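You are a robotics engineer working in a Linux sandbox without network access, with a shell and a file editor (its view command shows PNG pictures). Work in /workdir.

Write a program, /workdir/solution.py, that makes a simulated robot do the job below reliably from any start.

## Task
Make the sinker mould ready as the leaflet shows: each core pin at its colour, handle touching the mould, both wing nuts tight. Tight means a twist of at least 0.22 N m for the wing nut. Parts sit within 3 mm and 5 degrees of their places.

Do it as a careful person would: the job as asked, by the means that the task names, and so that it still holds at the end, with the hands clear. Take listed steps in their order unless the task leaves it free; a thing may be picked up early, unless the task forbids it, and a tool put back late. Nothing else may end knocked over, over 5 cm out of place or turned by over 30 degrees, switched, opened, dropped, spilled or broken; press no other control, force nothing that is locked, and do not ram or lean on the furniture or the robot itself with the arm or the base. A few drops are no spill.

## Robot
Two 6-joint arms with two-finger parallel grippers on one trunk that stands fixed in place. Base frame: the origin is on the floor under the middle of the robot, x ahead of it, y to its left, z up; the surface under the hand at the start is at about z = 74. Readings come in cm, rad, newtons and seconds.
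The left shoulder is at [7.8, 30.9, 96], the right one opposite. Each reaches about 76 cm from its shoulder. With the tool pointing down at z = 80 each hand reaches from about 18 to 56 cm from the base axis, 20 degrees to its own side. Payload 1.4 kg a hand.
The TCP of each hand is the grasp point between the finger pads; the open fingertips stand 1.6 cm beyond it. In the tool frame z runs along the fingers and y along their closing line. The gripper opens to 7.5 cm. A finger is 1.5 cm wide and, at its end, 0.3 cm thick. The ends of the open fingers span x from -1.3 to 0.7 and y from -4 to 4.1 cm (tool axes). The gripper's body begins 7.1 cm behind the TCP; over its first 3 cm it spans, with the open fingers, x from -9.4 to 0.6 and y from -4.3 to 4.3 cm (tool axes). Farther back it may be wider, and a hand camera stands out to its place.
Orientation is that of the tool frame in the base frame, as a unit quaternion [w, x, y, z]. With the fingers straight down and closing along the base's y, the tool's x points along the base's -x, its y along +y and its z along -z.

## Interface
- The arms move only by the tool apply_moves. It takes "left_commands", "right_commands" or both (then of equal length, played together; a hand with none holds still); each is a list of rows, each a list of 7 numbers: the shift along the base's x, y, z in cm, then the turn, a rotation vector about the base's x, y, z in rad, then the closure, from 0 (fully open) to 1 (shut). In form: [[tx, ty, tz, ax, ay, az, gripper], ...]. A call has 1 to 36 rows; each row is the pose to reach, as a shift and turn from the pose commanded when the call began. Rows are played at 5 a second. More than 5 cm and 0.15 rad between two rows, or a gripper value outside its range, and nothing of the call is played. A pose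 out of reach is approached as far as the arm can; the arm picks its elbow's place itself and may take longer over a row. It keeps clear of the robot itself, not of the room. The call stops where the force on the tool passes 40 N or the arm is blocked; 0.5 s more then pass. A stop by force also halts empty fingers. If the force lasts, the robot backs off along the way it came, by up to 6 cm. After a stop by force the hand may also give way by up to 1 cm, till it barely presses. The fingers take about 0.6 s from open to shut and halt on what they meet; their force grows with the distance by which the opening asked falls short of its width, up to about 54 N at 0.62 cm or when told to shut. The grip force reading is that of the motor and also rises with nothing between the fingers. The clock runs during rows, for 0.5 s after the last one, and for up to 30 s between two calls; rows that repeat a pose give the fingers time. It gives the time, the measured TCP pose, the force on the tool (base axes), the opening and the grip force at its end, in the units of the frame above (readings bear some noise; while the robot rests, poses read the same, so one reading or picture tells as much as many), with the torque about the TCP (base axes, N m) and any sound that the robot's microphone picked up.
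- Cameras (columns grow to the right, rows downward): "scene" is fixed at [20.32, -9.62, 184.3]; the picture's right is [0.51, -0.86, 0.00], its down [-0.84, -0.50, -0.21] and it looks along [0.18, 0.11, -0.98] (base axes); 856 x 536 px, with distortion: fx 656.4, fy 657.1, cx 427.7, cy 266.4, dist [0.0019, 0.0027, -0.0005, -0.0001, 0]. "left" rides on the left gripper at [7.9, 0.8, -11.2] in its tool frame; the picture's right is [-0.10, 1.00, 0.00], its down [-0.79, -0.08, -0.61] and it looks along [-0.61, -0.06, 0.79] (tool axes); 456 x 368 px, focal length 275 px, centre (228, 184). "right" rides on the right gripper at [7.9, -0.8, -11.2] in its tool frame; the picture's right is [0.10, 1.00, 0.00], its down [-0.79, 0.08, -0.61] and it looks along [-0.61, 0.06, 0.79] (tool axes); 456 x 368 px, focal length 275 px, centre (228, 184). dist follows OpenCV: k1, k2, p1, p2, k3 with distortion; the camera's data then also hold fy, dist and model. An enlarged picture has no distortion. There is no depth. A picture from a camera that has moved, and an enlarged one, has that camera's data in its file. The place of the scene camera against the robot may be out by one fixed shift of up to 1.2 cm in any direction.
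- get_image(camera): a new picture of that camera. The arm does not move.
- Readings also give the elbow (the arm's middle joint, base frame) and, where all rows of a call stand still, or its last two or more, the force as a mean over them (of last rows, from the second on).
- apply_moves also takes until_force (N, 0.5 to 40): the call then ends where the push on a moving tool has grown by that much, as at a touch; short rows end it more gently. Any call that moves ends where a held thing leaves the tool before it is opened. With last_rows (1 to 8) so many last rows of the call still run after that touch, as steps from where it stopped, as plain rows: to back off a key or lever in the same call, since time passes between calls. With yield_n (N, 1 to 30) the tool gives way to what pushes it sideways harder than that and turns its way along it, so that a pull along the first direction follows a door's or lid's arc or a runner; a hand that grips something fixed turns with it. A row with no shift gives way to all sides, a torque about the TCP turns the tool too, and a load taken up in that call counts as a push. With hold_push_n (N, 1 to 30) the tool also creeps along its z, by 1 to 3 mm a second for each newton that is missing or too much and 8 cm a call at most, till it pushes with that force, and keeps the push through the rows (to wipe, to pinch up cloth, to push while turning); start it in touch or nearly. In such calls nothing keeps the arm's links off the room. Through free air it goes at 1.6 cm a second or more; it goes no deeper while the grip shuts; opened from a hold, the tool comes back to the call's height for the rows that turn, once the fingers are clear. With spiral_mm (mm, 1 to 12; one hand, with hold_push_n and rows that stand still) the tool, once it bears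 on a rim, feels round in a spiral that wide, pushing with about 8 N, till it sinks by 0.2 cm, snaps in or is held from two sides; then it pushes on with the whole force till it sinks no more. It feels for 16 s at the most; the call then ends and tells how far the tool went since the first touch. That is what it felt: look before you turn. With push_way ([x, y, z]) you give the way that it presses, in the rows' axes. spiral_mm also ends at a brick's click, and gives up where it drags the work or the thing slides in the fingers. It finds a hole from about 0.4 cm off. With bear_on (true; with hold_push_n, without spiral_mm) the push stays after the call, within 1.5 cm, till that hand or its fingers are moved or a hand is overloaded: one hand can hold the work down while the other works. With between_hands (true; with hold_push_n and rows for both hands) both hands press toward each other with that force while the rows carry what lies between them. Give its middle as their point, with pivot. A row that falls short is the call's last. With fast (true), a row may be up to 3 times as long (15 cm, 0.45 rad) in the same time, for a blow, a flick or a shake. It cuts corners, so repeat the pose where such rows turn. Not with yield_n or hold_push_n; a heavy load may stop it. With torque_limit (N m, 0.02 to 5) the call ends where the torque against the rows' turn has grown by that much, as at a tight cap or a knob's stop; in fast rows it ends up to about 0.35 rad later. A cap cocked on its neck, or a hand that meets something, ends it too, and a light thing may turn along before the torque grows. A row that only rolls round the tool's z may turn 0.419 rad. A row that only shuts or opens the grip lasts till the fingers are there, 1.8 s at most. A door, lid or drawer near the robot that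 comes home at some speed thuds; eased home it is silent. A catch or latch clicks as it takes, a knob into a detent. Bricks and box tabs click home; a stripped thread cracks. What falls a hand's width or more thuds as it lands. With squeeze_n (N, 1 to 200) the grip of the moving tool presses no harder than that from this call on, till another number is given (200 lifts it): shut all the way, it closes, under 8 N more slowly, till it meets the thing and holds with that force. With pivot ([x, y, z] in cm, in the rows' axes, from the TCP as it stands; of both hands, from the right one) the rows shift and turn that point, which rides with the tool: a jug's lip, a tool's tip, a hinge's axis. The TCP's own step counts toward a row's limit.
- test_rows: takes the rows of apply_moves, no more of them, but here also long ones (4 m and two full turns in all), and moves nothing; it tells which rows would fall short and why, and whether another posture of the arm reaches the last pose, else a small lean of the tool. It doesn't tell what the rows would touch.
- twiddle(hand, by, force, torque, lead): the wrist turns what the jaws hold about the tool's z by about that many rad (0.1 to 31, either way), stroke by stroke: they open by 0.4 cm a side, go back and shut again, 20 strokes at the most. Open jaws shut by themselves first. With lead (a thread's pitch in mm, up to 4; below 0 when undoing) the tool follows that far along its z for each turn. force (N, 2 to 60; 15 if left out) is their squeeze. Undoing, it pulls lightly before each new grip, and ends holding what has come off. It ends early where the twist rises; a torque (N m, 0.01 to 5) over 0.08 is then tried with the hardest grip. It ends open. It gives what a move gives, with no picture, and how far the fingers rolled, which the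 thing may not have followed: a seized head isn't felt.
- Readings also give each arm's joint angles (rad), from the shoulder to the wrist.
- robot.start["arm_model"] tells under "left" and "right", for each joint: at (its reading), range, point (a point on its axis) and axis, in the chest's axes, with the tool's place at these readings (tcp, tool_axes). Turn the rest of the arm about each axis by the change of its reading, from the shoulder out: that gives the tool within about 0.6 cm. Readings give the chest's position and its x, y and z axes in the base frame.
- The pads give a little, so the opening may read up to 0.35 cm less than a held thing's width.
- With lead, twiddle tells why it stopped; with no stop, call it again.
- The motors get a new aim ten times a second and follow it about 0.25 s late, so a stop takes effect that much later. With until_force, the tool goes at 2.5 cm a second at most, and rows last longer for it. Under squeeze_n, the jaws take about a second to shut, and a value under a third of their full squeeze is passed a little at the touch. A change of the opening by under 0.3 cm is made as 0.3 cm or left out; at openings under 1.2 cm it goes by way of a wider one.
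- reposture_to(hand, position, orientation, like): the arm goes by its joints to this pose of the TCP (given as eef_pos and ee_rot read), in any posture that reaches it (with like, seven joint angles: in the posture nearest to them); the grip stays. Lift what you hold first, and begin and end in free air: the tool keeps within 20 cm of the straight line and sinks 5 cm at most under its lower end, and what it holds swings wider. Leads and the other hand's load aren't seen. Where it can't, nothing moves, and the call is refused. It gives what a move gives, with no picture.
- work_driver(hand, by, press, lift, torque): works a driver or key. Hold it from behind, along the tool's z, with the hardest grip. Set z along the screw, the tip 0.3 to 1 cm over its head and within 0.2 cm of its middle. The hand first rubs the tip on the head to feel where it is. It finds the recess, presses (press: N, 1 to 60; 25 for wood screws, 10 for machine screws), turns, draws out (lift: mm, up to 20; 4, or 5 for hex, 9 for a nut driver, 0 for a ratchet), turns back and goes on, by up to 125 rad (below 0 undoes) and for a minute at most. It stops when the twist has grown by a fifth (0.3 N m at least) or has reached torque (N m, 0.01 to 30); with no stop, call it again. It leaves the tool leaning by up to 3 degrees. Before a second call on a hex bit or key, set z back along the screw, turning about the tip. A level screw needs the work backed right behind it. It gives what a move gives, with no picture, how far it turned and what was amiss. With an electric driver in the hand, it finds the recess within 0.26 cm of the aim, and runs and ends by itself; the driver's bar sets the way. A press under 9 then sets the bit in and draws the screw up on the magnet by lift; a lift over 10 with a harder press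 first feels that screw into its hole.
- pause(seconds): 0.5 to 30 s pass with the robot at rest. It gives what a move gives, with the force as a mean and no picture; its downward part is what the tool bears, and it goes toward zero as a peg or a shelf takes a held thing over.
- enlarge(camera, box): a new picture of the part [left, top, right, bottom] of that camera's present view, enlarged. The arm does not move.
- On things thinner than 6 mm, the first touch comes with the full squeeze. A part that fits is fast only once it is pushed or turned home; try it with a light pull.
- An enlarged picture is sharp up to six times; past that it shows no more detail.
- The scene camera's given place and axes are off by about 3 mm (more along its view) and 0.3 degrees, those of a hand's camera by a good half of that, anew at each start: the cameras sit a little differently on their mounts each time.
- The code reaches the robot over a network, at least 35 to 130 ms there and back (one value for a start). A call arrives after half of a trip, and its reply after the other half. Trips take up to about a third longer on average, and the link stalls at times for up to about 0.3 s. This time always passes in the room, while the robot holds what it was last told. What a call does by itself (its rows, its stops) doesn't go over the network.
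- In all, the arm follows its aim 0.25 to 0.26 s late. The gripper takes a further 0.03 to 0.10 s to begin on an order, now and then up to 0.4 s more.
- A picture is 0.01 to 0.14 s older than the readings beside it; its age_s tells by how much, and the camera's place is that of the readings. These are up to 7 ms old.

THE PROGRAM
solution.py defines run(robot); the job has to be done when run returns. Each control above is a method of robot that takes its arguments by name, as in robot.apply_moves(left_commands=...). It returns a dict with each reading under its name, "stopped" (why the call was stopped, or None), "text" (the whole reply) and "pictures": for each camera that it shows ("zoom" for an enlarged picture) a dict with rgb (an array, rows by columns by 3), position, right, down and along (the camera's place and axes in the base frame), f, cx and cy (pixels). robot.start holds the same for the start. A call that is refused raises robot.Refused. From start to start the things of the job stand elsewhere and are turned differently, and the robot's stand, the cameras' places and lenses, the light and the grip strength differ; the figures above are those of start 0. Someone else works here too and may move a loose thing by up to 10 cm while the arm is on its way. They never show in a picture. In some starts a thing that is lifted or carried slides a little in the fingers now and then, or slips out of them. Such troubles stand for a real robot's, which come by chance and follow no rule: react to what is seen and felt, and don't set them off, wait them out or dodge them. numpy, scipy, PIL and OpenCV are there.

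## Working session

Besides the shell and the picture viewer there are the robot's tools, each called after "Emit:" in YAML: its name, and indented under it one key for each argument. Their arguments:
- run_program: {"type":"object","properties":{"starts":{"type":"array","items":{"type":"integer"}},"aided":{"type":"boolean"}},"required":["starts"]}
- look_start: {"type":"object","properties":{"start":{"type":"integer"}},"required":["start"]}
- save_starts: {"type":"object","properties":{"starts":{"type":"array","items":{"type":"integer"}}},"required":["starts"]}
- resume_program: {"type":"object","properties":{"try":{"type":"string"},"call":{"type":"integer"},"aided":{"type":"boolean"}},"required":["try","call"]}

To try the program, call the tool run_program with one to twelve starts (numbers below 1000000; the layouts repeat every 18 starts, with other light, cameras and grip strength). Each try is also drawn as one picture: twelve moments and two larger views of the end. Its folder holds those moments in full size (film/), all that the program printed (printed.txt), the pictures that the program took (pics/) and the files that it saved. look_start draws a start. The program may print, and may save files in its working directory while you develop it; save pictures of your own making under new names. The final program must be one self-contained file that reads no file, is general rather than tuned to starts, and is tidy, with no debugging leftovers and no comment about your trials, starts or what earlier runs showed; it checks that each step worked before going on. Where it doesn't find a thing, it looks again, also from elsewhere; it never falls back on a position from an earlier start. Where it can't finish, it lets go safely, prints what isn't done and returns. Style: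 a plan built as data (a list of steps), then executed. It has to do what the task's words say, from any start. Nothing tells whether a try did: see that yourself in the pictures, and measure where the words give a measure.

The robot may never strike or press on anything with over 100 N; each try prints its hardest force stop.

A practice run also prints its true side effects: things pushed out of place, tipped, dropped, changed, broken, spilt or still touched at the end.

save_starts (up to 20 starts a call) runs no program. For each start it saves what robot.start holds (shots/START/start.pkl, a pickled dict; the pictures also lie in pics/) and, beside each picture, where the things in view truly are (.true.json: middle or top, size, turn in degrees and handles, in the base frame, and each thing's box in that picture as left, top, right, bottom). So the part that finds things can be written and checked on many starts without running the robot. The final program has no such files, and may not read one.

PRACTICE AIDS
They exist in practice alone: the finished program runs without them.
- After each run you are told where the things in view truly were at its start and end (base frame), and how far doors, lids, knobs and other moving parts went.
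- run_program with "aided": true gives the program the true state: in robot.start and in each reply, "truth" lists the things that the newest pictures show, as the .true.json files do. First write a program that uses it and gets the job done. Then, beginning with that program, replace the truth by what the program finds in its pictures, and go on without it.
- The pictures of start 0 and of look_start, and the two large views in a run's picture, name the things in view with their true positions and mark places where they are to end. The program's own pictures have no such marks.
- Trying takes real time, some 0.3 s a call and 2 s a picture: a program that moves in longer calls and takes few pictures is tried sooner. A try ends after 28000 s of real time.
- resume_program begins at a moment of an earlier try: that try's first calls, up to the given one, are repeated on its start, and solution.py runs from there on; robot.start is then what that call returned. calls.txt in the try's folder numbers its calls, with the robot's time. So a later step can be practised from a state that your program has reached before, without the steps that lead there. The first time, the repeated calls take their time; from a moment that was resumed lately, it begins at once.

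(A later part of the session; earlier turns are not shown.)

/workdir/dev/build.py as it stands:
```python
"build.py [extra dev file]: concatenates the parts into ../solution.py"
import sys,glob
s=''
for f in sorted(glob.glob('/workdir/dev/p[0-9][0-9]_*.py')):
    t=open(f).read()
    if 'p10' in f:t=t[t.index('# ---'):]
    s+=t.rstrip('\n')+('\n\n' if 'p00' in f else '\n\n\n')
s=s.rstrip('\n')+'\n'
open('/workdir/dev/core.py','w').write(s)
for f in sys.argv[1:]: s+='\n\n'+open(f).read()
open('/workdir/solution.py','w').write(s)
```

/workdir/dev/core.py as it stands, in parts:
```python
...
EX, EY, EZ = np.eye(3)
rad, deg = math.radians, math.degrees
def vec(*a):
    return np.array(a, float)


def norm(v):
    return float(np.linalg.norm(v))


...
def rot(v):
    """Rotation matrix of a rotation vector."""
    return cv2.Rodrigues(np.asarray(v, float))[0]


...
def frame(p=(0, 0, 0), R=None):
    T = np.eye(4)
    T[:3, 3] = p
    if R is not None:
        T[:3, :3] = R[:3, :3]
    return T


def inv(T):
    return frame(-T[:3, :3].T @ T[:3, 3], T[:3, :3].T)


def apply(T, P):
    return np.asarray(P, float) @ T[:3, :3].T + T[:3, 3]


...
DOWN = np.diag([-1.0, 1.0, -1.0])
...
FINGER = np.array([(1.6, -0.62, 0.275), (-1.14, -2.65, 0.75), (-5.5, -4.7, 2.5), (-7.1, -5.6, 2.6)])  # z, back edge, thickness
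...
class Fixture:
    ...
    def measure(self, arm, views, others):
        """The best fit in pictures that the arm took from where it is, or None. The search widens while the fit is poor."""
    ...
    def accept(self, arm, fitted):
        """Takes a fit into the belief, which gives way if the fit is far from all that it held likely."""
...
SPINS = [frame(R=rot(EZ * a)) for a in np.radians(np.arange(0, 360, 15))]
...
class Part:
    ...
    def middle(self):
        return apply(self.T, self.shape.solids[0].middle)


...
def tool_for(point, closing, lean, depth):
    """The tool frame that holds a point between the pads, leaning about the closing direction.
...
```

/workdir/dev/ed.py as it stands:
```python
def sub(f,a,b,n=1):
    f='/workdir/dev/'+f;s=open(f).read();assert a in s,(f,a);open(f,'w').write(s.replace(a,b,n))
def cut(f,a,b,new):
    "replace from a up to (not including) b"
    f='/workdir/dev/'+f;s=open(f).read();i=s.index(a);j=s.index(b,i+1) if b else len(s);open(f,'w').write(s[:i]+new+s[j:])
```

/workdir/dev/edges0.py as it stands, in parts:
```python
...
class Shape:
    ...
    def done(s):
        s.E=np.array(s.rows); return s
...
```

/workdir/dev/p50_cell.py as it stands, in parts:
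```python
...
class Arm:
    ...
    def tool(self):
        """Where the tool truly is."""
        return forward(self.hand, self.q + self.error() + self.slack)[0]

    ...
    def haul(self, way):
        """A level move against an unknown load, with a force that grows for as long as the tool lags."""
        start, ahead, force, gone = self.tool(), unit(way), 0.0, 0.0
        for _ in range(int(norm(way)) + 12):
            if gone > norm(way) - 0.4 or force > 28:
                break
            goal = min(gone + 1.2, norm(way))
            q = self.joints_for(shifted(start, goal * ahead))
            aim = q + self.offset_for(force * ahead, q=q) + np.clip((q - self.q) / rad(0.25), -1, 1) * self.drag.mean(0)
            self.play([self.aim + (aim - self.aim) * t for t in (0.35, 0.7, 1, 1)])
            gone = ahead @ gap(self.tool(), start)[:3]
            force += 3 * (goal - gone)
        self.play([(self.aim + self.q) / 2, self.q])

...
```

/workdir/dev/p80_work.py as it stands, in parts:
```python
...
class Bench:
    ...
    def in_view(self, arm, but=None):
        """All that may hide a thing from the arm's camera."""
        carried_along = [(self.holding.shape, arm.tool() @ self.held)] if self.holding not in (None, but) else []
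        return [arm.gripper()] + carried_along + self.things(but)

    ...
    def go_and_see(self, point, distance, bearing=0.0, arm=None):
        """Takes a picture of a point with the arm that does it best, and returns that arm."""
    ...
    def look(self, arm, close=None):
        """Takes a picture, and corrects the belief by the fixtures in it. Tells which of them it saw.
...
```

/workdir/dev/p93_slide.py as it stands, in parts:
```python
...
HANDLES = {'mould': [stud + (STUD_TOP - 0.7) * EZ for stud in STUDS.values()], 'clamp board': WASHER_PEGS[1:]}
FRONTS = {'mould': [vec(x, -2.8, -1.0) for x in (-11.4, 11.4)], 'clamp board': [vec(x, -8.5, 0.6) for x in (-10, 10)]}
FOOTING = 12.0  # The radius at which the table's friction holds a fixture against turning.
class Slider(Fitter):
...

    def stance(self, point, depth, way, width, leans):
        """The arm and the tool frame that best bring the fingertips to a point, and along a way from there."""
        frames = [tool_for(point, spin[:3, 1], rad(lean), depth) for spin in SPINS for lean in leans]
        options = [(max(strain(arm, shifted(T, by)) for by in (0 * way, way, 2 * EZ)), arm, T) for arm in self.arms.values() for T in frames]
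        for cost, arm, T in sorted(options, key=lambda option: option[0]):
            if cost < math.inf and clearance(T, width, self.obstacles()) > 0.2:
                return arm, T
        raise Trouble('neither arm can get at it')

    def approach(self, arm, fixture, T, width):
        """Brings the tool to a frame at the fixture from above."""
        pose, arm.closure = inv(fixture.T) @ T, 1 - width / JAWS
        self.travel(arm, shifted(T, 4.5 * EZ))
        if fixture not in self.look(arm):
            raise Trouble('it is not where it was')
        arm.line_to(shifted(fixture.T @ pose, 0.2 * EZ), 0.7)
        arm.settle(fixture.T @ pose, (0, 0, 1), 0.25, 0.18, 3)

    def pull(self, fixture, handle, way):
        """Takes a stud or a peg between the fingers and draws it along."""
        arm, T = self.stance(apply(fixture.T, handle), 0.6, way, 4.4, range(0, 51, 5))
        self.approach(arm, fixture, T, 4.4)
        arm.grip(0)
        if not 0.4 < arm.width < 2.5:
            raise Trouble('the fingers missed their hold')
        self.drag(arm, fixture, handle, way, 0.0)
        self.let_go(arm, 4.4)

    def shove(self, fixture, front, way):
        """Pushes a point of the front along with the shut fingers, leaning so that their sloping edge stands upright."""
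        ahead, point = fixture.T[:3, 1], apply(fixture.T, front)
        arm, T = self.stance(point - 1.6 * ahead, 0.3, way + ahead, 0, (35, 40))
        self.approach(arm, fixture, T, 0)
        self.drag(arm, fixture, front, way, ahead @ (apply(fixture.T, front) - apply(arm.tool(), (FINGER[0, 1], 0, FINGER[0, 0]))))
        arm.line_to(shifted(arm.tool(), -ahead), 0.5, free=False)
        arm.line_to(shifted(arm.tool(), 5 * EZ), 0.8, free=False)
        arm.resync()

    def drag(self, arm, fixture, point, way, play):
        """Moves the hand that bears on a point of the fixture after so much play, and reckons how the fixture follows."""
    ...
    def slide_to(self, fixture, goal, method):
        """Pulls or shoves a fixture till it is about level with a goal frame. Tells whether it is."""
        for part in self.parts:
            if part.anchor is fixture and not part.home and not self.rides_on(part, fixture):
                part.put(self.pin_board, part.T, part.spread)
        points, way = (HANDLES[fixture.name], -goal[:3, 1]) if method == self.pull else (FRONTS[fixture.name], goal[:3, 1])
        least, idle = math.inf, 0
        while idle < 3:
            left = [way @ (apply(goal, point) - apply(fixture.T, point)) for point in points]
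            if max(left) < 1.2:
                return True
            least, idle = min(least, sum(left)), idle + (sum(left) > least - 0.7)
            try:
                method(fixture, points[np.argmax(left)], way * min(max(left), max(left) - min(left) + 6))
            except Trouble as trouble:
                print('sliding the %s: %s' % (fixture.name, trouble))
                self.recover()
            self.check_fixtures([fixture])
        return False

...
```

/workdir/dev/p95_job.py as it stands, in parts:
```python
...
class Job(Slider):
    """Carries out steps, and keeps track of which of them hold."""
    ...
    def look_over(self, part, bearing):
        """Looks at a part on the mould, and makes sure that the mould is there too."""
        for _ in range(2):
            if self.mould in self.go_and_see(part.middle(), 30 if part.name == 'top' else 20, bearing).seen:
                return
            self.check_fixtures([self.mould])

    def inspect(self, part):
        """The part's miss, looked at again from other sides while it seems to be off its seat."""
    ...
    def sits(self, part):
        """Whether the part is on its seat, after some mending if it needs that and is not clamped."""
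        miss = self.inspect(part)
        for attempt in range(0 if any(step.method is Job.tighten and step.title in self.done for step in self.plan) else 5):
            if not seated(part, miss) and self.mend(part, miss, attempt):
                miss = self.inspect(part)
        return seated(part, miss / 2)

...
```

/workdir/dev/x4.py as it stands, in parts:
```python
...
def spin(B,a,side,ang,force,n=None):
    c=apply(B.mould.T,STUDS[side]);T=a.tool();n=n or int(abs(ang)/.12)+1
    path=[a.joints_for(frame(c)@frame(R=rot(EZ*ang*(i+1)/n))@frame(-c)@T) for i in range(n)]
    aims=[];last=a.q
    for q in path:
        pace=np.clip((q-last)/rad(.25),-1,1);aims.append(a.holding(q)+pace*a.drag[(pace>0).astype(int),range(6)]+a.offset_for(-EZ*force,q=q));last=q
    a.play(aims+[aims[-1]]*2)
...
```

```bash
cd /workdir/dev; cat > e.py <<'E'
from ed import *
f='p93_slide.py'
sub(f,"""FRONTS = {'mould': [vec(x, -2.8, -1.0) for x in (-11.4, 11.4)], 'clamp board': [vec(x, -8.5, 0.6) for x in (-10, 10)]}""",
"""FRONTS = {'mould': [vec(x, -2.8, -1.1) for x in (-11.5, 11.5)], 'clamp board': [vec(x, -8.5, 0.45) for x in (-10, 10)]}""")
sub(f,'''    def stance(self, point, depth, way, width, leans):
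        """The arm and the tool frame that best bring the fingertips to a point, and along a way from there."""
        frames = [tool_for(point, spin[:3, 1], rad(lean), depth) for spin in SPINS for lean in leans]
''','''    def stance(self, frames, way, width):
        """The arm and the one of these tool frames from which it best goes along a way."""
''')
sub(f,'''        arm, T = self.stance(apply(fixture.T, handle), 0.6, way, 4.4, range(0, 51, 5))
''','''        frames = [tool_for(apply(fixture.T, handle), spin[:3, 1], rad(lean), 0.6) for spin in SPINS for lean in range(0, 51, 5)]
        arm, T = self.stance(frames, way, 4.4)
''')
sub(f,'''        """Pushes a point of the front along with the shut fingers, leaning so that their sloping edge stands upright."""
        ahead, point = fixture.T[:3, 1], apply(fixture.T, front)
        arm, T = self.stance(point - 1.6 * ahead, 0.3, way + ahead, 0, (35, 40))
        self.approach(arm, fixture, T, 0)
        self.drag(arm, fixture, front, way, ahead @ (apply(fixture.T, front) - apply(arm.tool(), (FINGER[0, 1], 0, FINGER[0, 0]))))
''','''        """Pushes a point of the front along with the flat back of a shut finger."""
        ahead, tip = fixture.T[:3, 1], FINGER[0, 0] * EZ
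        turns = [rot(EX * rad(lean)) @ rot(EZ * half) @ DOWN for lean in range(18, 46, 3) for half in (0, math.pi)]
        arm, T = self.stance([fixture.T @ frame(front - 1.4 * EY, R) @ frame(-tip) for R in turns], way + ahead, 0)
        self.approach(arm, fixture, T, 0)
        play = ahead @ (apply(fixture.T, front) - apply(arm.tool(), tip)) - FINGER[0, 2]
        self.drag(arm, fixture, front, norm(way) * ahead, play)
''')
sub(f,'''        points, way = (HANDLES[fixture.name], -goal[:3, 1]) if method == self.pull else (FRONTS[fixture.name], goal[:3, 1])
''','''        points, way, lead = (HANDLES[fixture.name], -goal[:3, 1], 6) if method == self.pull else (FRONTS[fixture.name], goal[:3, 1], 3)
''')
sub(f,"max(left) - min(left) + 6))","max(left) - min(left) + lead))")
f='p50_cell.py'
sub(f,'''        for _ in range(int(norm(way)) + 12):''','''        for _ in range(int(2 * norm(way)) + 22):''')
sub(f,"goal = min(gone + 1.2, norm(way))","goal = min(gone + 0.9, norm(way))")
sub(f,"force += 3 * (goal - gone)","force += (goal - gone) * (3 if force < 10 else 1.2)")
f='p95_job.py'
sub(f,'''        """Whether the part is on its seat, after some mending if it needs that and is not clamped."""
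        miss = self.inspect(part)
        for attempt in range(0 if any(step.method is Job.tighten and step.title in self.done for step in self.plan) else 5):
''','''        """Whether the part is on its seat, after some mending if it needs that. A clamped top is left alone."""
        miss = self.inspect(part)
        clamped = part.name == 'top' and any(step.method is Job.tighten and step.title in self.done for step in self.plan)
        for attempt in range(0 if clamped else 5):
''')
E
python e.py; grep -n "def check_fixtures" -A28 p80_work.py; grep -n "def locate" -A50 p80_work.py; grep -n "last look\|check_fixtures\|< miss\|save\|ck" ../runs/066_start566/log.txt | tail -50 | cut -c1-150
```

```text
205:    def check_fixtures(self, fixtures):
206-        """Searches anew for those of the fixtures that do not show where they were."""
207-        for fixture in fixtures:
208-            looks = (self.go_and_see(apply(fixture.T, -2.5 * EY), *view) for view in ((32, 0), (36, 30), (36, -30)))
209-            if not any(fixture.measure(arm, arm.views, self.in_view(arm, fixture)) for arm in looks):
210-                last, fixture.found = fixture.T, False
211-                try:
212-                    self.find(self.active, fixture)
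213-                except Trouble:
214-                    fixture.forget(last, vec(2, 2, rad(8)))
215-                    fixture.found = True
216-                    raise
217-
218-    def top_is_off(self):
219-        """From now on all of the clamp board shows."""
220-        self.clamp_board.shape, self.clamp_board.sketch = BARE_BOARD, SKETCHES['bare board']
221-
222-    # Loose parts.
223-
224-    def add_part(self, name, T, spread):
225-        self.parts.append(Part(name, self.nearest_fixture(T[:3, 3]), T, spread))
226-        return self.parts[-1]
227-
228-    def settled(self, part, seen):
229-        """The sighting, put right by the surface that the part rests on if it lies in a pose of rest."""
230-        T, floor = seen.T, self.floor_under(apply(seen.T, part.shape.solids[0].middle), part)
231-        for rest in part.kind.rests:
232-            tip = righting(part.kind, rest, T)
233-            miss = vec(floor + rest[2, 3] - T[2, 3], tip[0], tip[1])
147:    def locate(self, fixture, arm, pictures):
148-        """Finds a fixture in the pictures and makes sure of it from nearer by."""
149-        taken = [f.T for f in self.fixtures if f.found and f is not fixture]
150-        sketch = SKETCHES['closed mould'] if fixture.closed else fixture.sketch
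151-
152-        def free(x, y):
153-            return functools.reduce(np.logical_and, [np.hypot(x - T[0, 3], y - T[1, 3]) > 18 for T in taken], x > 32)
154-
155-        guesses = [sketch_search(view, hidden, sketch, fixture.z, free) for view, hidden in pictures]
156-        for _, guess in sorted(guesses, key=lambda g: -g[0])[:3]:
157-            fixture.found = False
158-            T = self.vantage(arm, guess[:3, 3], 36)[1]
159-            if T is None:
160-                continue
161-            self.travel(arm, T)
162-            view = arm.picture()
163-            guess = sketch_search(*self.overview(arm), sketch, fixture.z, free)[1]
164-            fits = []
165-            for turn in (0, 4, -4, 8, -8):
166-                fixture.forget(guess @ flat(0, 0, 0, rad(turn)))
167-                fits.append(fixture.measure(arm, [view], self.in_view(arm, fixture)))
168-            fitted = max(filter(None, fits), key=lambda f: f.quality * math.sqrt(f.count), default=None)
169-            if fitted and fitted.count > 90:
170-                fixture.forget(fitted.T)
171-                fixture.accept(arm, fitted)
172-                return True
173-        return False
174-
175-    def find(self, arm, *fixtures):
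176-        """Searches for fixtures with this arm, and with the other and from other sides if need be."""
177-        for poses in (SURVEY, LOOK_AGAIN):
178-            for seeker in sorted(self.arms.values(), key=lambda a: a is not arm):
179-                pictures = self.survey(seeker, poses)
180-                for fixture in fixtures:
181-                    if not fixture.found and self.locate(fixture, seeker, pictures):
182-                        self.calibrate(seeker, fixture)
183-                if all(fixture.found for fixture in fixtures):
184-                    return
185-        raise Trouble('the %s could not be found' % next(f.name for f in fixtures if not f.found))
186-
187-    def calibrate(self, arm, fixture):
188-        """Looks at a fixture from several sides."""
189-        for x, distance, bearing in ((0, 30, 40), (6, 19, 0), (0, 26, -40), (-6, 19, 10)):
190-            with contextlib.suppress(OutOfSight):
191-                self.go_and_see(apply(fixture.T, (x, 0, 0)), distance, bearing, arm)
192-
193-    def find_leaflet(self):
194-        """Finds the leaflet that stands behind the mould, so that the hands keep off it."""
195-        self.leaflet = self.mould.T @ frame((0, 15, -BLOCK))
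196-        for bearing in (0, 25, -25):
197-            arm = self.go_and_see(apply(self.mould.T, (0, 9, 0)), 40, bearing)
831:[1129 819s] < miss washer None [] 
833:[1132 821s] < miss washer None [] 
835:[1135 822s] < miss washer None [] 
837:[1138 824s] < miss washer None [] 
840:[1140 824s] < miss washer None [] 
842:[1145 827s] < miss washer None [] 
844:[1148 829s] < miss washer None [] 
846:[1151 830s] < miss washer None [] 
848:[1153 831s] < miss nut [0. 0. 0.][0. 0. 0.] [] 
911:[1330 1010s] < miss nut [0. 0. 0.][0. 0. 0.] [] 
912:[1331 1010s] < miss washer None [] 
914:[1334 1012s] < miss washer None [] 
916:[1337 1013s] < miss washer None [] 
918:[1340 1015s] < miss washer None [] 
921:[1342 1016s] < miss washer None [] 
923:[1345 1017s] < miss washer None [] 
927:[1348 1018s] < miss washer [ 0.13 -0.04 -0.11][-1.6  1.8 -0. ] [] 
929:[1350 1019s] < miss nut [0. 0. 0.][0. 0. 0.] [] 
992:[1531 1189s] < miss nut [0. 0. 0.][0. 0. 0.] [] 
993:[1532 1190s] < miss washer None [] 
995:[1535 1191s] < miss washer None [] 
997:[1538 1192s] < miss washer None [] 
999:[1541 1194s] < miss washer None [] 
1008:[1561 1215s] < check_fixtures [51.34  5.12] -72.7 [] 
1016:[1585 1239s] < check_fixtures [56.52  5.57] -90.7 [] 
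1022:[1587 1239s] < miss blue pin [ 0.02 -0.46 -0.02][-0.3  0.  -0.3] [] 
1026:[1590 1241s] < miss blue pin [ 0.04 -0.47  0.01][ 0.7 -0.3  0.7] [] 
1030:[1593 1242s] < miss blue pin [-0.01 -0.44 -0.02][-0.3 -0.4 -0.4] [] 
1034:[1596 1243s] < miss blue pin [ 0.01 -0.49 -0.  ][-0.9 -0.6 -0.3] [] 
1041:[1603 1248s] < miss red pin [ 0.01 -0.1   0.  ][-1.6 -0.2 -0.9] [] 
1042:[1604 1248s] < miss yellow pin None [] 
1046:[1607 1250s] < miss yellow pin [-0.03 -0.07 -0.03][-2.1  0.2 -1. ] [] 
1049:[1608 1250s] < miss red pin [-0.03 -0.05 -0.04][-1.7 -0.3 -1.2] [] 
1052:[1609 1250s] < miss blue pin [-0.03 -0.02 -0.06][-0.4  0.4 -0.2] [] 
1055:[1610 1251s] < miss yellow pin [-0.02 -0.05 -0.06][-0.8  0.  -1.1] [] 
1058:[1610 1251s] < miss top [-0.04  0.06 -0.05][-0.3 -0.   0.2] [] 
1059:[1611 1251s] < miss washer None [] 
1061:[1614 1252s] < miss washer None [] 
1063:[1617 1254s] < miss washer None [] 
1065:[1620 1256s] < miss washer None [] 
1066:[1621 1256s] < miss washer None [] 
1068:[1624 1257s] < miss washer None [] 
1070:[1627 1259s] < miss washer None [] 
1072:[1630 1261s] < miss washer None [] 
1073:[1631 1261s] < miss nut None [] 
1076:[1635 1262s] < miss nut [0. 0. 0.][0. 0. 0.] [] 
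1078:[1637 1263s] < miss nut [0. 0. 0.][0. 0. 0.] [] 
1079:[1637 1263s] last look: not as it should be: blue pin in groove 1
1099:[1657 1270s] < check_fixtures [56.55  5.49] -90.9 [] 
1118:[1675 1278s] < check_fixtures [56.54  5.49] -90.9 [] 
```

```bash
cd /workdir/dev; grep -n "class Fixture" -A85 p80_work.py p60_find.py p70_parts.py p50_cell.py | cut -d- -f3- | head -120; sed -n 60,146p p80_work.py
```

```text
p60_find.py:79:class Fixture:
    """Something that stands flat on the table, and whose place is part of the belief."""

    def __init__(self, belief, name, shape, z):
        self.belief, self.name, self.shape, self.sketch, self.z = belief, name, shape, SKETCHES[name], z
        self.found = self.closed = False
        self.place = belief.add(np.zeros(3), [20, 20, 0.5])

    @property
    def T(self):
        x, y, yaw = self.belief.x[self.place]
        return flat(x, y, self.z, yaw)

    def forget(self, T, sigma=vec(10, 10, 0.3)):
        """Starts afresh from a rough place."""
        self.belief.fade(self.place, 0, sigma)
        self.belief.x[self.place] = T[0, 3], T[1, 3], yaw_of(T)

    def appearance(self, arm, assumed):
        """Where it should appear to the arm's camera, if that is drawn at an assumed frame; and its slope."""
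        camera, A = arm.camera_slope()
        T, shift = self.T, assumed @ inv(camera)
        A = -carried(T[:3, 3] - camera[:3, 3]) @ A
        A[[0, 1, 5], range(self.place.start, self.place.stop)] = 1
        return shift @ T, turned_by(shift) @ A

    def doubt(self, arm, point):
        """How unsure the camera's pose against this fixture is, as the spread of a thing at a point."""
        T, A = self.appearance(arm, arm.camera())
        A = carried(point - T[:3, 3]) @ A
        return A @ self.belief.P @ A.T + spread_of(0.04, 0.2)

    def measure(self, arm, views, others):
        """The best fit in pictures that the arm took from where it is, or None. The search widens while the fit is poor."""
        camera = arm.camera()
        views = [view.moved(camera) for view in views]
        T, A = self.appearance(arm, camera)
        spread = A @ self.belief.P @ A.T + spread_of(0.03, 0.1)
        shape = CLOSED_MOULD if self.closed else self.shape
        others = [other for other in others if not (self.closed and other[0] in (TOP, *PINS.values()))]
        E = edges(views[0], shape, T, others)
        if len(E) < 40:
            return None

        def search(reach, turn, spread):
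            start = slide(views[0], shape, T @ flat(0, 0, 0, rad(turn)), reach, others, max(1.0, reach / 16))[0]
            start = fit(views[:1], shape, T, spread, others, (8, 6, 4, 3), start).T
            return fit(views, shape, T, spread, others, (4, 3, 2), start)

        J = motion(views[0], T, E)
        doubt = math.sqrt(((J @ spread) * J).sum(1).mean())
        best = fit(views, shape, T, spread, others, (4, 3, 2)) if doubt < 2 else None
        if best is None or best.quality < 0.7:
            second = search(np.clip(3 * doubt, 8, 24), 0, spread + spread_of(0.1, 0.2))
            best = second if best is None or second.quality > best.quality + 0.03 else best
        if (doubt > 4 or best.quality < 0.65) and len(E) > 120:
            wide = [search(reach, turn, spread + spread_of(2, 3)) for reach in (24, 64) for turn in (0, 5, -5)]
            best = max([best] + [f for f in wide if f.quality > 0.85], key=lambda f: f.count * f.quality)
        return best if best.quality > (0.8 if doubt > 4 else 0.55) else None

    def accept(self, arm, fitted):
        """Takes a fit into the belief, which gives way if the fit is far from all that it held likely."""
        camera = arm.camera()
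        T, A = self.appearance(arm, camera)
        miss, spread = gap(fitted.T, T), A @ self.belief.P @ A.T + spread_of(0.12, 0.4)
        if miss @ np.linalg.solve(np.eye(6) + fitted.information @ spread, fitted.information @ miss) > 30:
            self.belief.loosen(arm.offset, rad(1.5))
            self.belief.loosen(self.place, vec(norm(miss[:3]), norm(miss[:3]), norm(miss[3:])))
        self.belief.update(lambda: self.appearance(arm, camera), fitted)
        self.found = True


def spots(view, hidden, look):
    """Small patches of a look, as (strength, pixel)."""
    feature = np.clip(view.feature(look) + 60, 0, 255)
    feature = cv2.GaussianBlur(feature, (0, 0), 1.2) - np.maximum(cv2.medianBlur(feature.astype(np.uint8), 31), 60)
    peaks = np.argwhere((feature >= cv2.dilate(feature, np.ones((13, 13)))) & (feature > 24) & (hidden == 0))
    return [(float(feature[i, j]), vec(j + 0.5, i + 0.5)) for i, j in peaks]


def rings(view, hidden):
    """Grey rings of a washer's size, as (strength, pixel)."""
    found, step, margin = [], 0.18, 8
    for z in (TABLE + 1.2, TABLE + 4.2):
        pixels = view.project(np.stack(np.broadcast_arrays(np.arange(20, 82, step)[:, None], np.arange(-70, 70, step), z), -1))
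        shown = view.inside(pixels) & (cv2.remap(hidden, pixels.astype(np.float32), None, cv2.INTER_NEAREST) == 0)
        heavy, inward = arm.payload > HEAVY, (shoulder(arm.hand) - T[:3, 3]) * (1, 1, 0)
        T = shifted(T, max(0.0, TRAVEL - 2 * heavy - T[2, 3]) * EZ)
        for d in np.array([0, 0.7, 1.5, 2.5, 4]) + heavy * np.clip(norm(inward) - 48, 0, 5):
            if strain(arm, shifted(T, d * unit(inward))) < math.inf:
                return shifted(T, d * unit(inward))
        return T

    def park(self, arm):
        arm.swing_to(self.raised(arm, arm.tool()), posed(arm.hand, *PARK))
        if self.active is arm:
            self.active = None

    def travel(self, arm, T):
        """Brings the arm to T over everything, once the other arm is out of the way."""
        if self.active not in (None, arm):
            self.park(self.active)
        if self.active is None:
            arm.resync()  # A stop of either arm resets the commanded poses of both.
        self.active = arm
        start = arm.tool()
        way = gap(T, start)
        near = norm(way[:2]) < 1.5 and norm(way[3:]) < 0.2
        via = [self.raised(arm, end) for end in (start, T) if end[2, 3] < TRAVEL - (3 if arm.payload > HEAVY else 0.5) and not near]
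        arm.swing_to(*via, T)

    def vantage(self, arm, point, distance, bearing=0.0):
        """A tool frame from which the camera has a clear view of a point, turned by about bearing degrees."""
        to = point - shoulder(arm.hand)
        options = []
        for turn, lean, far in itertools.product((0, 20, -20), (0, 10, 20, 30, 40), (0, 3, 7, 12)):
            R = rot(EZ * (math.atan2(to[1], to[0]) + rad(bearing + turn))) @ rot(-EY * rad(lean)) @ DOWN
            T = frame(point - R @ (arm.eye()[:3, 3] + (distance + far) * vec(-0.35, 0, 0.94)), R)
            if T[2, 3] > TABLE + 9.5:
                options.append((strain(arm, T) + far / 4 + abs(turn) / 20, len(options), T))
        for cost, _, T in sorted(options, key=lambda option: option[:2]):
            if cost < math.inf and clearance(T, arm.width, self.obstacles()) > 1:
                return cost, T
        return math.inf, None

    def go_and_see(self, point, distance, bearing=0.0, arm=None):
        """Takes a picture of a point with the arm that does it best, and returns that arm."""
        options = [(*self.vantage(a, point, distance, bearing), a) for a in ([arm] if arm else self.arms.values())]
        cost, T, arm = min(options, key=lambda option: option[0] + (option[2] is not self.active))
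        if cost == math.inf:
            raise OutOfSight('no view of %s' % np.round(point))
        self.travel(arm, T)
        self.look(arm)
        return arm

    # Fixtures.

    def look(self, arm, close=None):
        """Takes a picture, and corrects the belief by the fixtures in it. Tells which of them it saw.

        close is a point and a size for an enlarged picture as well."""
        arm.views, arm.seen = [arm.picture()] + ([arm.zoom(*close)] if close else []), []
        for fixture in sorted(self.fixtures, key=lambda f: norm(f.T[:3, 3] - arm.tool()[:3, 3])):
            if fixture.found and (not arm.seen or arm.tool()[2, 3] > TRAVEL):
                fitted = fixture.measure(arm, arm.views, self.in_view(arm, fixture))
                if fitted:
                    fixture.accept(arm, fitted)
                    arm.seen.append(fixture)
        return arm.seen

    def overview(self, arm):
        """The arm's last picture, with a mask of what the hand hides."""
        view = arm.wide.moved(arm.camera())
        return view, cv2.dilate(silhouette(view, *arm.gripper()), np.ones((7, 7)))

    def survey(self, arm, poses):
        """Overviews from above."""
        pictures = []
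        for pose in poses:
            self.travel(arm, posed(arm.hand, *pose))
            self.look(arm)
            arm.check_mount(arm.wide)
            pictures.append(self.overview(arm))
        return pictures

    def sweeps(self, near):
        """Sets of overviews, taken as they are asked for: first round a point, then of the whole bench."""
        with contextlib.suppress(OutOfSight):
            yield [self.overview(self.go_and_see(near, 32, bearing)) for bearing in (30, -30)]
        for poses in (SURVEY, LOOK_AGAIN):
            for arm in sorted(self.arms.values(), key=lambda a: -SIDE[a.hand] * near[1]):
                yield self.survey(arm, poses)
```

```bash
cd /workdir/dev; cat > e.py <<'E'
from ed import *
f='p80_work.py'
sub(f,'''                fitted = fixture.measure(arm, arm.views, self.in_view(arm, fixture))
                if fitted:
                    fixture.accept(arm, fitted)
                    arm.seen.append(fixture)
        return arm.seen
''','''                self.sees(arm, fixture)
        return arm.seen

    def sees(self, arm, fixture):
        """Whether a fixture shows in the pictures of the arm's last look. If so, they correct the belief."""
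        fitted = fixture not in arm.seen and fixture.measure(arm, arm.views, self.in_view(arm, fixture))
        if fitted:
            fixture.accept(arm, fitted)
            arm.seen.append(fixture)
        return fixture in arm.seen
''')
sub(f,"if not any(fixture.measure(arm, arm.views, self.in_view(arm, fixture)) for arm in looks):","if not any(self.sees(arm, fixture) for arm in looks):")
sub('p95_job.py',"if self.mould in self.go_and_see(part.middle(), 30 if part.name == 'top' else 20, bearing).seen:","if self.sees(self.go_and_see(part.middle(), 30 if part.name == 'top' else 20, bearing), self.mould):")
sub('p93_slide.py',"""        if fixture not in self.look(arm):
""","""        self.look(arm)
        if not self.sees(arm, fixture):
""")
E
python e.py; grep -n "\.seen\|in self.look(\|= self.look(" p*.py; cat >> xr.py <<'E'
_drag=Job.drag
def drag(s,arm,f,*a):
    r=_drag(s,arm,f,*a);log('tip in fixture',apply(inv(f.T),apply(arm.tool(),(0,0,1.6))));return r
Job.drag=drag
E
cat > x54.py <<'E'
_co=Job.carry_out
def carry_out(s,plan):
    s.plan=plan
    for st in plan:
        if st.title=='mould in its place':s.done.pop(st.title,None)
    return _co(s,plan)
Job.carry_out=carry_out
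E
echo "066_start571/ck1516.pkl:900 066_start566/ck1541.pkl:900" > resume.txt; python build.py xr.py x54.py; grep -n "drag\|check_fix" ../runs/066_start566/log.txt | tail -12 | cut -c1-170
```

```text
p50_cell.py:78:        self.views, self.seen = [], []  # The pictures of its last look, and the fixtures that showed in them.
p80_work.py:115:        arm.views, arm.seen = [arm.picture()] + ([arm.zoom(*close)] if close else []), []
p80_work.py:117:            if fixture.found and (not arm.seen or arm.tool()[2, 3] > TRAVEL):
p80_work.py:119:        return arm.seen
p80_work.py:123:        fitted = fixture not in arm.seen and fixture.measure(arm, arm.views, self.in_view(arm, fixture))
p80_work.py:126:            arm.seen.append(fixture)
p80_work.py:127:        return fixture in arm.seen
p90_hands.py:204:        seen = self.look(arm, (apply(self.mould.T, point), 9))
116:[135 187s] < drag left mould [-11.4  -0.6   2.6] [-5.99  0.36 -0.  ] play 0.0 lean 26 -> [54.28  5.05] -81 F [ 2.6  0.7 -0.1] 
121:[141 190s] < check_fixtures [54.06  5.14] -82.0 [] 
124:[161 203s] < drag right mould [11.4 -0.6  2.6] [-10.26   0.62  -0.  ] play 0.0 lean 25 -> [48.74  4.61] -106 F [-2.8 -3.1 -0.3] 
129:[167 206s] < check_fixtures [48.35  4.39] -103.3 [] 
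132:[182 215s] < drag left mould [-11.4  -0.6   2.6] [-4.3   0.26 -0.  ] play 0.0 lean 9 -> [46.11  4.8 ] -93 F [-1.1  1.3 -0.1] 
137:[188 218s] < check_fixtures [45.93  4.97] -93.6 [] 
1003:[1556 1211s] < drag right mould [11.4 -2.8 -1. ] [ 6.13 -0.36  0.  ] play 1.0 lean 44 -> [51.46  3.27] -67 F [0.5 0.2 0.8] 
1008:[1561 1215s] < check_fixtures [51.34  5.12] -72.7 [] 
1011:[1580 1235s] < drag left mould [-11.4  -2.8  -1. ] [ 8.22 -0.49  0.  ] play 0.9 lean 40 -> [56.65  3.19] -89 F [-2.1  1.2  0.3] 
1016:[1585 1239s] < check_fixtures [56.52  5.57] -90.7 [] 
1099:[1657 1270s] < check_fixtures [56.55  5.49] -90.9 [] 
1118:[1675 1278s] < check_fixtures [56.54  5.49] -90.9 [] 
```

Emit:
resume_program:
  try: "066_start571"
  call: 1516
  aided: true

```text
start 571: the program ran to its end; ended at 2810 s after 581 calls; force stops 0; side effects: none; picture: runs/071_start571/film.png
truly, at the start (base frame, cm): sinker mould middle [61.6, -11.3, 77.1], turned -88.0 degrees; blue core pin middle [59.8, 21.9, 76.8], turned -89.0 degrees; red core pin middle [59.7, 25.5, 76.8], turned -89.0 degrees; yellow core pin middle [59.6, 29.1, 76.8], turned -89.0 degrees; red core pin middle [60.0, 11.1, 76.8], turned -89.0 degrees; blue core pin middle [59.8, 18.3, 76.8], turned -89.0 degrees; yellow core pin middle [59.9, 14.7, 76.8], turned -89.0 degrees; brass dowel middle [68.2, 24.3, 76.6], turned 91.0 degrees; brass dowel middle [47.3, 14.0, 75.4], turned -101.0 degrees; mould top middle [65.7, -42.8, 76.9], turned -91.0 degrees; thick washer middle [56.9, -32.6, 76.1], turned 89.0 degrees; thick washer middle [56.8, -37.6, 76.1], turned 89.0 degrees; wing nut middle [48.8, -41.7, 75.0], turned -166.0 degrees; wing nut middle [52.8, -55.3, 76.2], turned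 -88.0 degrees; clamp board middle [61.2, -42.7, 75.2], turned -91.0 degrees; pin board middle [61.1, 20.1, 75.5], turned -89.0 degrees
truly, at the end (base frame, cm): sinker mould middle [60.0, -10.7, 77.1], turned -88.0 degrees; blue core pin middle [60.4, -3.2, 77.0], turned -87.0 degrees; red core pin middle [60.7, -6.2, 77.0], turned 93.0 degrees; yellow core pin middle [60.9, -9.1, 77.0], turned -88.0 degrees; red core pin middle [61.0, -12.2, 77.0], turned -88.0 degrees; blue core pin middle [61.1, -15.1, 77.0], turned -88.0 degrees; yellow core pin middle [61.2, -18.1, 77.0], turned -88.0 degrees; brass dowel middle [64.1, -20.3, 76.8], turned 36.0 degrees; brass dowel middle [63.3, -0.8, 76.8], turned -166.0 degrees; mould top middle [62.1, -10.6, 77.7], turned -88.0 degrees; thick washer middle [61.0, 0.7, 78.6], turned 126.0 degrees; thick washer middle [61.9, -22.1, 78.6], turned 106.0 degrees; wing nut middle [61.1, 0.8, 79.8], turned -180.0 degrees; wing nut middle [62.0, -22.0, 79.8], turned -24.0 degrees; clamp board middle [60.3, -42.9, 75.2], turned -87.0 degrees
calls 2097 real 363 s cpu 21
[2097 363s] The mould is ready.
```

```bash
cd /workdir/dev; grep -E "tip in|trouble|check_fix|drag|miss|X |regrip" ../runs/071_start571/log.txt | cut -c1-170
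```

```text
[1540 22s] < drag left mould [-11.5  -2.8  -1.1] [3.02 0.17 0.  ] play 1.0 lean 16 -> [ 47.63 -10.4 ] -92 F [ 5.4 -5.1 -0.3] 
[1540 22s] tip in fixture [-11.58  -3.13  -0.91]
[1545 26s] < check_fixtures [ 47.69 -10.8 ] -91.0 [([46.1, -11.8, 77.1], -92.0)] 
[1566 48s] < drag right mould [11.5 -2.8 -1.1] [ 4.68 -0.08  0.  ] play 1.2 lean 20 -> [ 50.52 -10.55] -79 F [ 3.   0.9 -1.1] 
[1566 48s] tip in fixture [11.47 -3.01 -0.63]
[1571 52s] < check_fixtures [ 50.85 -10.57] -79.3 [([49.3, -12.1, 77.1], -81.0)] 
[1592 72s] < drag right mould [-11.5  -2.8  -1.1] [5.89 1.11 0.  ] play 1.2 lean 21 -> [53.78 -9.85] -93 F [-0.3  0.1 -0.4] 
[1592 72s] tip in fixture [-11.57  -3.08  -0.52]
[1597 76s] < check_fixtures [54.07 -9.85] -91.8 [([52.5, -11.0, 77.1], -93.0)] 
[1619 99s] < drag right mould [11.5 -2.8 -1.1] [ 5.   -0.16  0.  ] play 1.0 lean 16 -> [56.25 -9.75] -82 F [1.  0.4 0.1] 
[1619 99s] tip in fixture [11.48 -3.12 -0.74]
[1624 103s] < check_fixtures [56.4  -9.72] -83.2 [([54.9, -11.2, 77.1], -84.0)] 
[1643 122s] < drag right mould [-11.5  -2.8  -1.1] [4.41 0.53 0.  ] play 1.2 lean 31 -> [58.38 -9.69] -92 F [-0.5  0.2  0.2] 
[1643 122s] tip in fixture [-11.5   -3.11  -0.88]
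[1648 126s] < check_fixtures [58.43 -9.44] -90.9 [([56.9, -10.7, 77.1], -92.0)] 
[1667 145s] < drag right mould [11.5 -2.8 -1.1] [ 4.06 -0.07  0.  ] play 1.1 lean 19 -> [60.48 -9.4 ] -82 F [4.5 0.6 0.8] 
[1667 145s] tip in fixture [11.68 -3.07 -0.98]
[1672 149s] < check_fixtures [60.64 -9.38] -82.8 [([59.1, -11.0, 77.1], -84.0)] 
[1691 168s] < drag right mould [-11.5  -2.8  -1.1] [1.8  0.23 0.  ] play 1.3 lean 35 -> [61.67 -9.51] -87 F [-12.   -7.8   0.5] 
[1691 168s] tip in fixture [-11.58  -3.08  -1.21]
[1696 172s] < check_fixtures [61.61 -9.16] -86.5 [([60.1, -10.7, 77.1], -88.0)] 
[1698 172s] < miss blue pin [ 0.03 -0.16 -0.05][0.9 0.2 0.2] [([-7.48, -1.44, 0.0], 0, 1)] 
[1701 174s] < miss blue pin [ 0.06 -0.11 -0.07][-0.3 -0.7  0.5] [([-7.48, -1.44, 0.0], 0, 1)] 
[1702 174s] < miss red pin [ 0.07 -0.07 -0.05][-2.9 -0.4  1.9] [([-4.47, -1.24, 0.0], 0, 1)] 
[1705 175s] < miss red pin [-0.   -0.15 -0.  ][-3.1 -0.7  2. ] [([-4.47, -1.24, 0.0], 0, 1)] 
[1708 177s] < miss red pin [ 0.01 -0.05 -0.03][-1.8 -0.6  2.8] [([-4.47, -1.24, 0.0], 0, 1)] 
[1711 178s] < miss red pin [ 0.07 -0.14  0.01][-2.9 -0.5  0.7] [([-4.47, -1.24, 0.0], 0, 1)] 
[1734 191s] < regrip red pin True [([-4.47, -1.24, 0.0], 0, 0), ([1.53, -1.25, 0.0], 0, 1)] 
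[1735 191s] < miss red pin [ 0.04 -0.13 -0.02][-3.9 -0.3  0.5] [([-4.47, -1.24, 0.0], 0, 0)] 
[1738 192s] < miss red pin [ 0.01 -0.09 -0.02][-3.3  0.4  1.4] [([-4.47, -1.24, 0.0], 0, 0)] 
[1741 194s] < miss red pin [ 0.01 -0.05 -0.01][-2.3 -0.5  2.4] [([-4.47, -1.24, 0.0], 0, 0)] 
[1744 195s] < miss red pin [ 0.04 -0.13  0.01][-3.7  0.  -0.4] [([-4.47, -1.24, 0.0], 0, 0)] 
[1772 207s] < regrip red pin True [([-4.27, -1.25, 0.1], 1, -3), ([1.53, -1.25, 0.0], 0, 1)] 
[1773 208s] < miss red pin [ 0.14 -0.22 -0.03][-3.4 -0.3 -2. ] [([-4.27, -1.25, 0.1], 1, -3)] 
[1776 209s] < miss red pin [ 0.05 -0.16 -0.06][-2.7 -0.7 -1.5] [([-4.27, -1.25, 0.1], 1, -3)] 
[1779 211s] < miss red pin [ 0.01 -0.12 -0.02][-2.7  0.1 -0.2] [([-4.27, -1.25, 0.1], 1, -3)] 
[1782 212s] < miss red pin [ 0.16 -0.28  0.03][-3.1  0.1 -3.3] [([-4.27, -1.25, 0.1], 1, -3)] 
[1804 224s] < regrip red pin True [([-4.27, -1.25, 0.1], 2, -3), ([1.53, -1.15, 0.0], 0, 1)] 
[1805 225s] < miss red pin [ 0.17 -0.22 -0.02][-3.  -0.6 -2. ] [([-4.27, -1.25, 0.1], 2, -3)] 
[1808 226s] < miss red pin [ 0.11 -0.09 -0.11][-2.4 -1.  -1.2] [([-4.27, -1.25, 0.1], 2, -3)] 
[1811 227s] < miss red pin [ 0.04 -0.07 -0.09][-2.3  0.2 -0.4] [([-4.27, -1.25, 0.1], 2, -3)] 
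[1812 228s] < miss yellow pin [ 0.06 -0.14 -0.09][-2.6 -0.   2.9] [([-1.47, -1.15, 0.0], 0, 1)] 
[1815 229s] < miss yellow pin [ 0.14 -0.2  -0.13][-3.2  0.3  2.7] [([-1.47, -1.15, 0.0], 0, 1)] 
[1818 231s] < miss yellow pin [ 0.04 -0.15 -0.08][-2.  -0.6  3. ] [([-1.47, -1.15, 0.0], 0, 1)] 
[1821 232s] < miss yellow pin [ 0.06 -0.33  0.  ][-1.9  0.7  0.5] [([-1.47, -1.15, 0.0], 0, 1)] 
[1853 251s] < regrip yellow pin True [([-1.47, -1.15, 0.0], 0, 1), ([7.44, -1.16, 0.0], 0, 0)] 
[1854 251s] < miss yellow pin [ 0.05 -0.12 -0.02][-3.7 -0.3  1.6] [([-1.47, -1.15, 0.0], 0, 1)] 
[1857 252s] < miss yellow pin [ 0.   -0.12 -0.01][-2.7 -0.1  2. ] [([-1.47, -1.15, 0.0], 0, 1)] 
[1860 253s] < miss yellow pin [ 0.01 -0.04 -0.03][-2.1 -0.5  2.9] [([-1.47, -1.15, 0.0], 0, 1)] 
[1863 255s] < miss yellow pin [ 0.05 -0.15  0.02][-3.3 -0.1  0.2] [([-1.47, -1.15, 0.0], 0, 1)] 
[1893 270s] < regrip yellow pin True [([-1.47, -1.15, 0.0], 1, 1), ([7.44, -1.16, 0.0], 0, 0)] 
[1894 270s] < miss yellow pin [ 0.05 -0.12 -0.02][-3.7 -0.3  1.6] [([-1.47, -1.15, 0.0], 1, 1)] 
[1897 271s] < miss yellow pin [ 0.04 -0.08 -0.04][-3.1  0.   2.2] [([-1.47, -1.15, 0.0], 1, 1)] 
[1900 273s] < miss yellow pin [ 0.01 -0.06 -0.03][-2.4 -0.7  3.3] [([-1.47, -1.15, 0.0], 1, 1)] 
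[1903 274s] < miss yellow pin [ 0.07 -0.15  0.02][-2.9 -0.4  0.4] [([-1.47, -1.15, 0.0], 1, 1)] 
[1931 287s] < regrip yellow pin True [([-1.47, -1.15, 0.0], 0, 0), ([7.44, -1.16, 0.0], 0, 0)] 
[1932 287s] < miss yellow pin [ 0.06 -0.11 -0.02][-3.6 -0.3  0.6] [([-1.47, -1.15, 0.0], 0, 0)] 
[1935 288s] < miss yellow pin [ 0.02 -0.09 -0.02][-3.3  0.   1.2] [([-1.47, -1.15, 0.0], 0, 0)] 
[1938 290s] < miss yellow pin [ 0.01 -0.05 -0.03][-2.3 -0.1  2.3] [([-1.47, -1.15, 0.0], 0, 0)] 
[1941 291s] < miss yellow pin [ 0.05 -0.14  0.02][-3.2  0.2 -0.6] [([-1.47, -1.15, 0.0], 0, 0)] 
[1963 302s] < regrip yellow pin True [([-1.47, -1.15, 0.0], 0, 0), ([7.44, -1.16, 0.0], 0, 0)] 
[1964 303s] < miss yellow pin [ 0.01 -0.12 -0.01][-3.6 -0.2 -0.2] [([-1.47, -1.15, 0.0], 0, 0)] 
[1967 304s] < miss yellow pin [-0.01 -0.12  0.  ][-3.3  0.   0.8] [([-1.47, -1.15, 0.0], 0, 0)] 
[1970 306s] < miss yellow pin [-0.01 -0.1   0.01][-2.6 -0.2  2.3] [([-1.47, -1.15, 0.0], 0, 0)] 
[1973 307s] < miss yellow pin [ 0.03 -0.13  0.  ][-3.2  0.3 -1.2] [([-1.47, -1.15, 0.0], 0, 0)] 
[2003 322s] < regrip yellow pin True [([-1.57, -1.14, 0.0], 2, 0), ([7.44, -1.16, 0.0], 0, 0)] 
[2004 322s] < miss yellow pin [-0.02 -0.13 -0.  ][-3.5 -0.5 -0.5] [([-1.57, -1.14, 0.0], 2, 0)] 
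[2007 323s] < miss yellow pin [-0.04 -0.16  0.03][-3.1 -0.   0.5] [([-1.57, -1.14, 0.0], 2, 0)] 
[2010 324s] < miss yellow pin [-0.02 -0.11  0.03][-2.8 -0.1  1.9] [([-1.57, -1.14, 0.0], 2, 0)] 
[2013 326s] < miss yellow pin [-0.   -0.11 -0.01][-3.3 -0.3 -1.3] [([-1.57, -1.14, 0.0], 2, 0)] 
[2014 326s] < miss red pin [ 0.05 -0.2   0.03][-2.8  0.4 -1.1] [([1.53, -1.25, 0.0], 0, 0)] 
[2017 327s] < miss red pin [ 0.01 -0.16 -0.01][-2.8 -0.3  1.1] [([1.53, -1.25, 0.0], 0, 0)] 
[2020 328s] < miss red pin [ 0.01 -0.1  -0.02][-1.9 -0.5  1.8] [([1.53, -1.25, 0.0], 0, 0)] 
[2023 330s] < miss red pin [ 0.05 -0.19  0.02][-2.6 -0.3 -0.8] [([1.53, -1.25, 0.0], 0, 0)] 
[2047 341s] < regrip red pin True [([-4.47, -1.24, 0.0], 120, 181), ([1.53, -1.15, 0.0], 0, 0)] 
[2048 342s] < miss red pin [ 0.   -0.09 -0.01][-2.9  0.1 -0.4] [([1.53, -1.15, 0.0], 0, 0)] 
[2051 343s] < miss red pin [-0.01 -0.11 -0.  ][-3.2  1.   0.9] [([1.53, -1.15, 0.0], 0, 0)] 
[2054 344s] < miss red pin [-0.   -0.05  0.  ][-1.9 -0.2  1.4] [([1.53, -1.15, 0.0], 0, 0)] 
[2055 345s] < miss blue pin [ 0.   -0.08 -0.01][-0.9 -0.  -0.3] [([4.44, -1.15, 0.0], 40, 0)] 
[2056 345s] < miss yellow pin [-0.02 -0.12  0.02][-3.1  0.3  1.2] [([7.44, -1.16, 0.0], 0, 0)] 
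[2059 346s] < miss yellow pin [-0.04 -0.07  0.01][-3.  -0.   0.6] [([7.44, -1.16, 0.0], 0, 0)] 
[2062 347s] < miss yellow pin [-0.01 -0.1   0.01][-3.4 -0.5  1.9] [([7.44, -1.16, 0.0], 0, 0)] 
[2065 349s] < miss yellow pin [-0.01 -0.05 -0.  ][-1.9 -0.4 -0.5] [([7.44, -1.16, 0.0], 0, 0)] 
[2065 349s] < miss top [ 0.02 -0.   -0.01][-0.1  0.1  0.3] [([-0.03, 0.0, 0.7], 0, 0)] 
[2066 350s] < miss washer None [([-11.36, -0.7, 1.6], 0, 214)] 
[2069 351s] < miss washer None [([-11.36, -0.7, 1.6], 0, 214)] 
[2072 352s] < miss washer None [([-11.36, -0.7, 1.6], 0, 214)] 
[2075 353s] < miss washer None [([-11.36, -0.7, 1.6], 0, 214)] 
[2076 354s] < miss washer None [([11.46, -0.6, 1.6], 0, 194)] 
[2079 355s] < miss washer None [([11.46, -0.6, 1.6], 0, 194)] 
[2082 356s] < miss washer None [([11.46, -0.6, 1.6], 0, 194)] 
[2085 358s] < miss washer None [([11.46, -0.6, 1.6], 0, 194)] 
[2086 358s] < miss nut None [([-11.45, -0.6, 2.8], 0, -92)] 
[2090 360s] < miss nut [0. 0. 0.][0. 0. 0.] [([-11.45, -0.6, 2.8], 0, -92)] 
[2091 360s] < miss nut None [([11.36, -0.5, 2.8], 0, 64)] 
[2095 362s] < miss nut [0. 0. 0.][0. 0. 0.] [([11.36, -0.5, 2.8], 0, 64)] 
```

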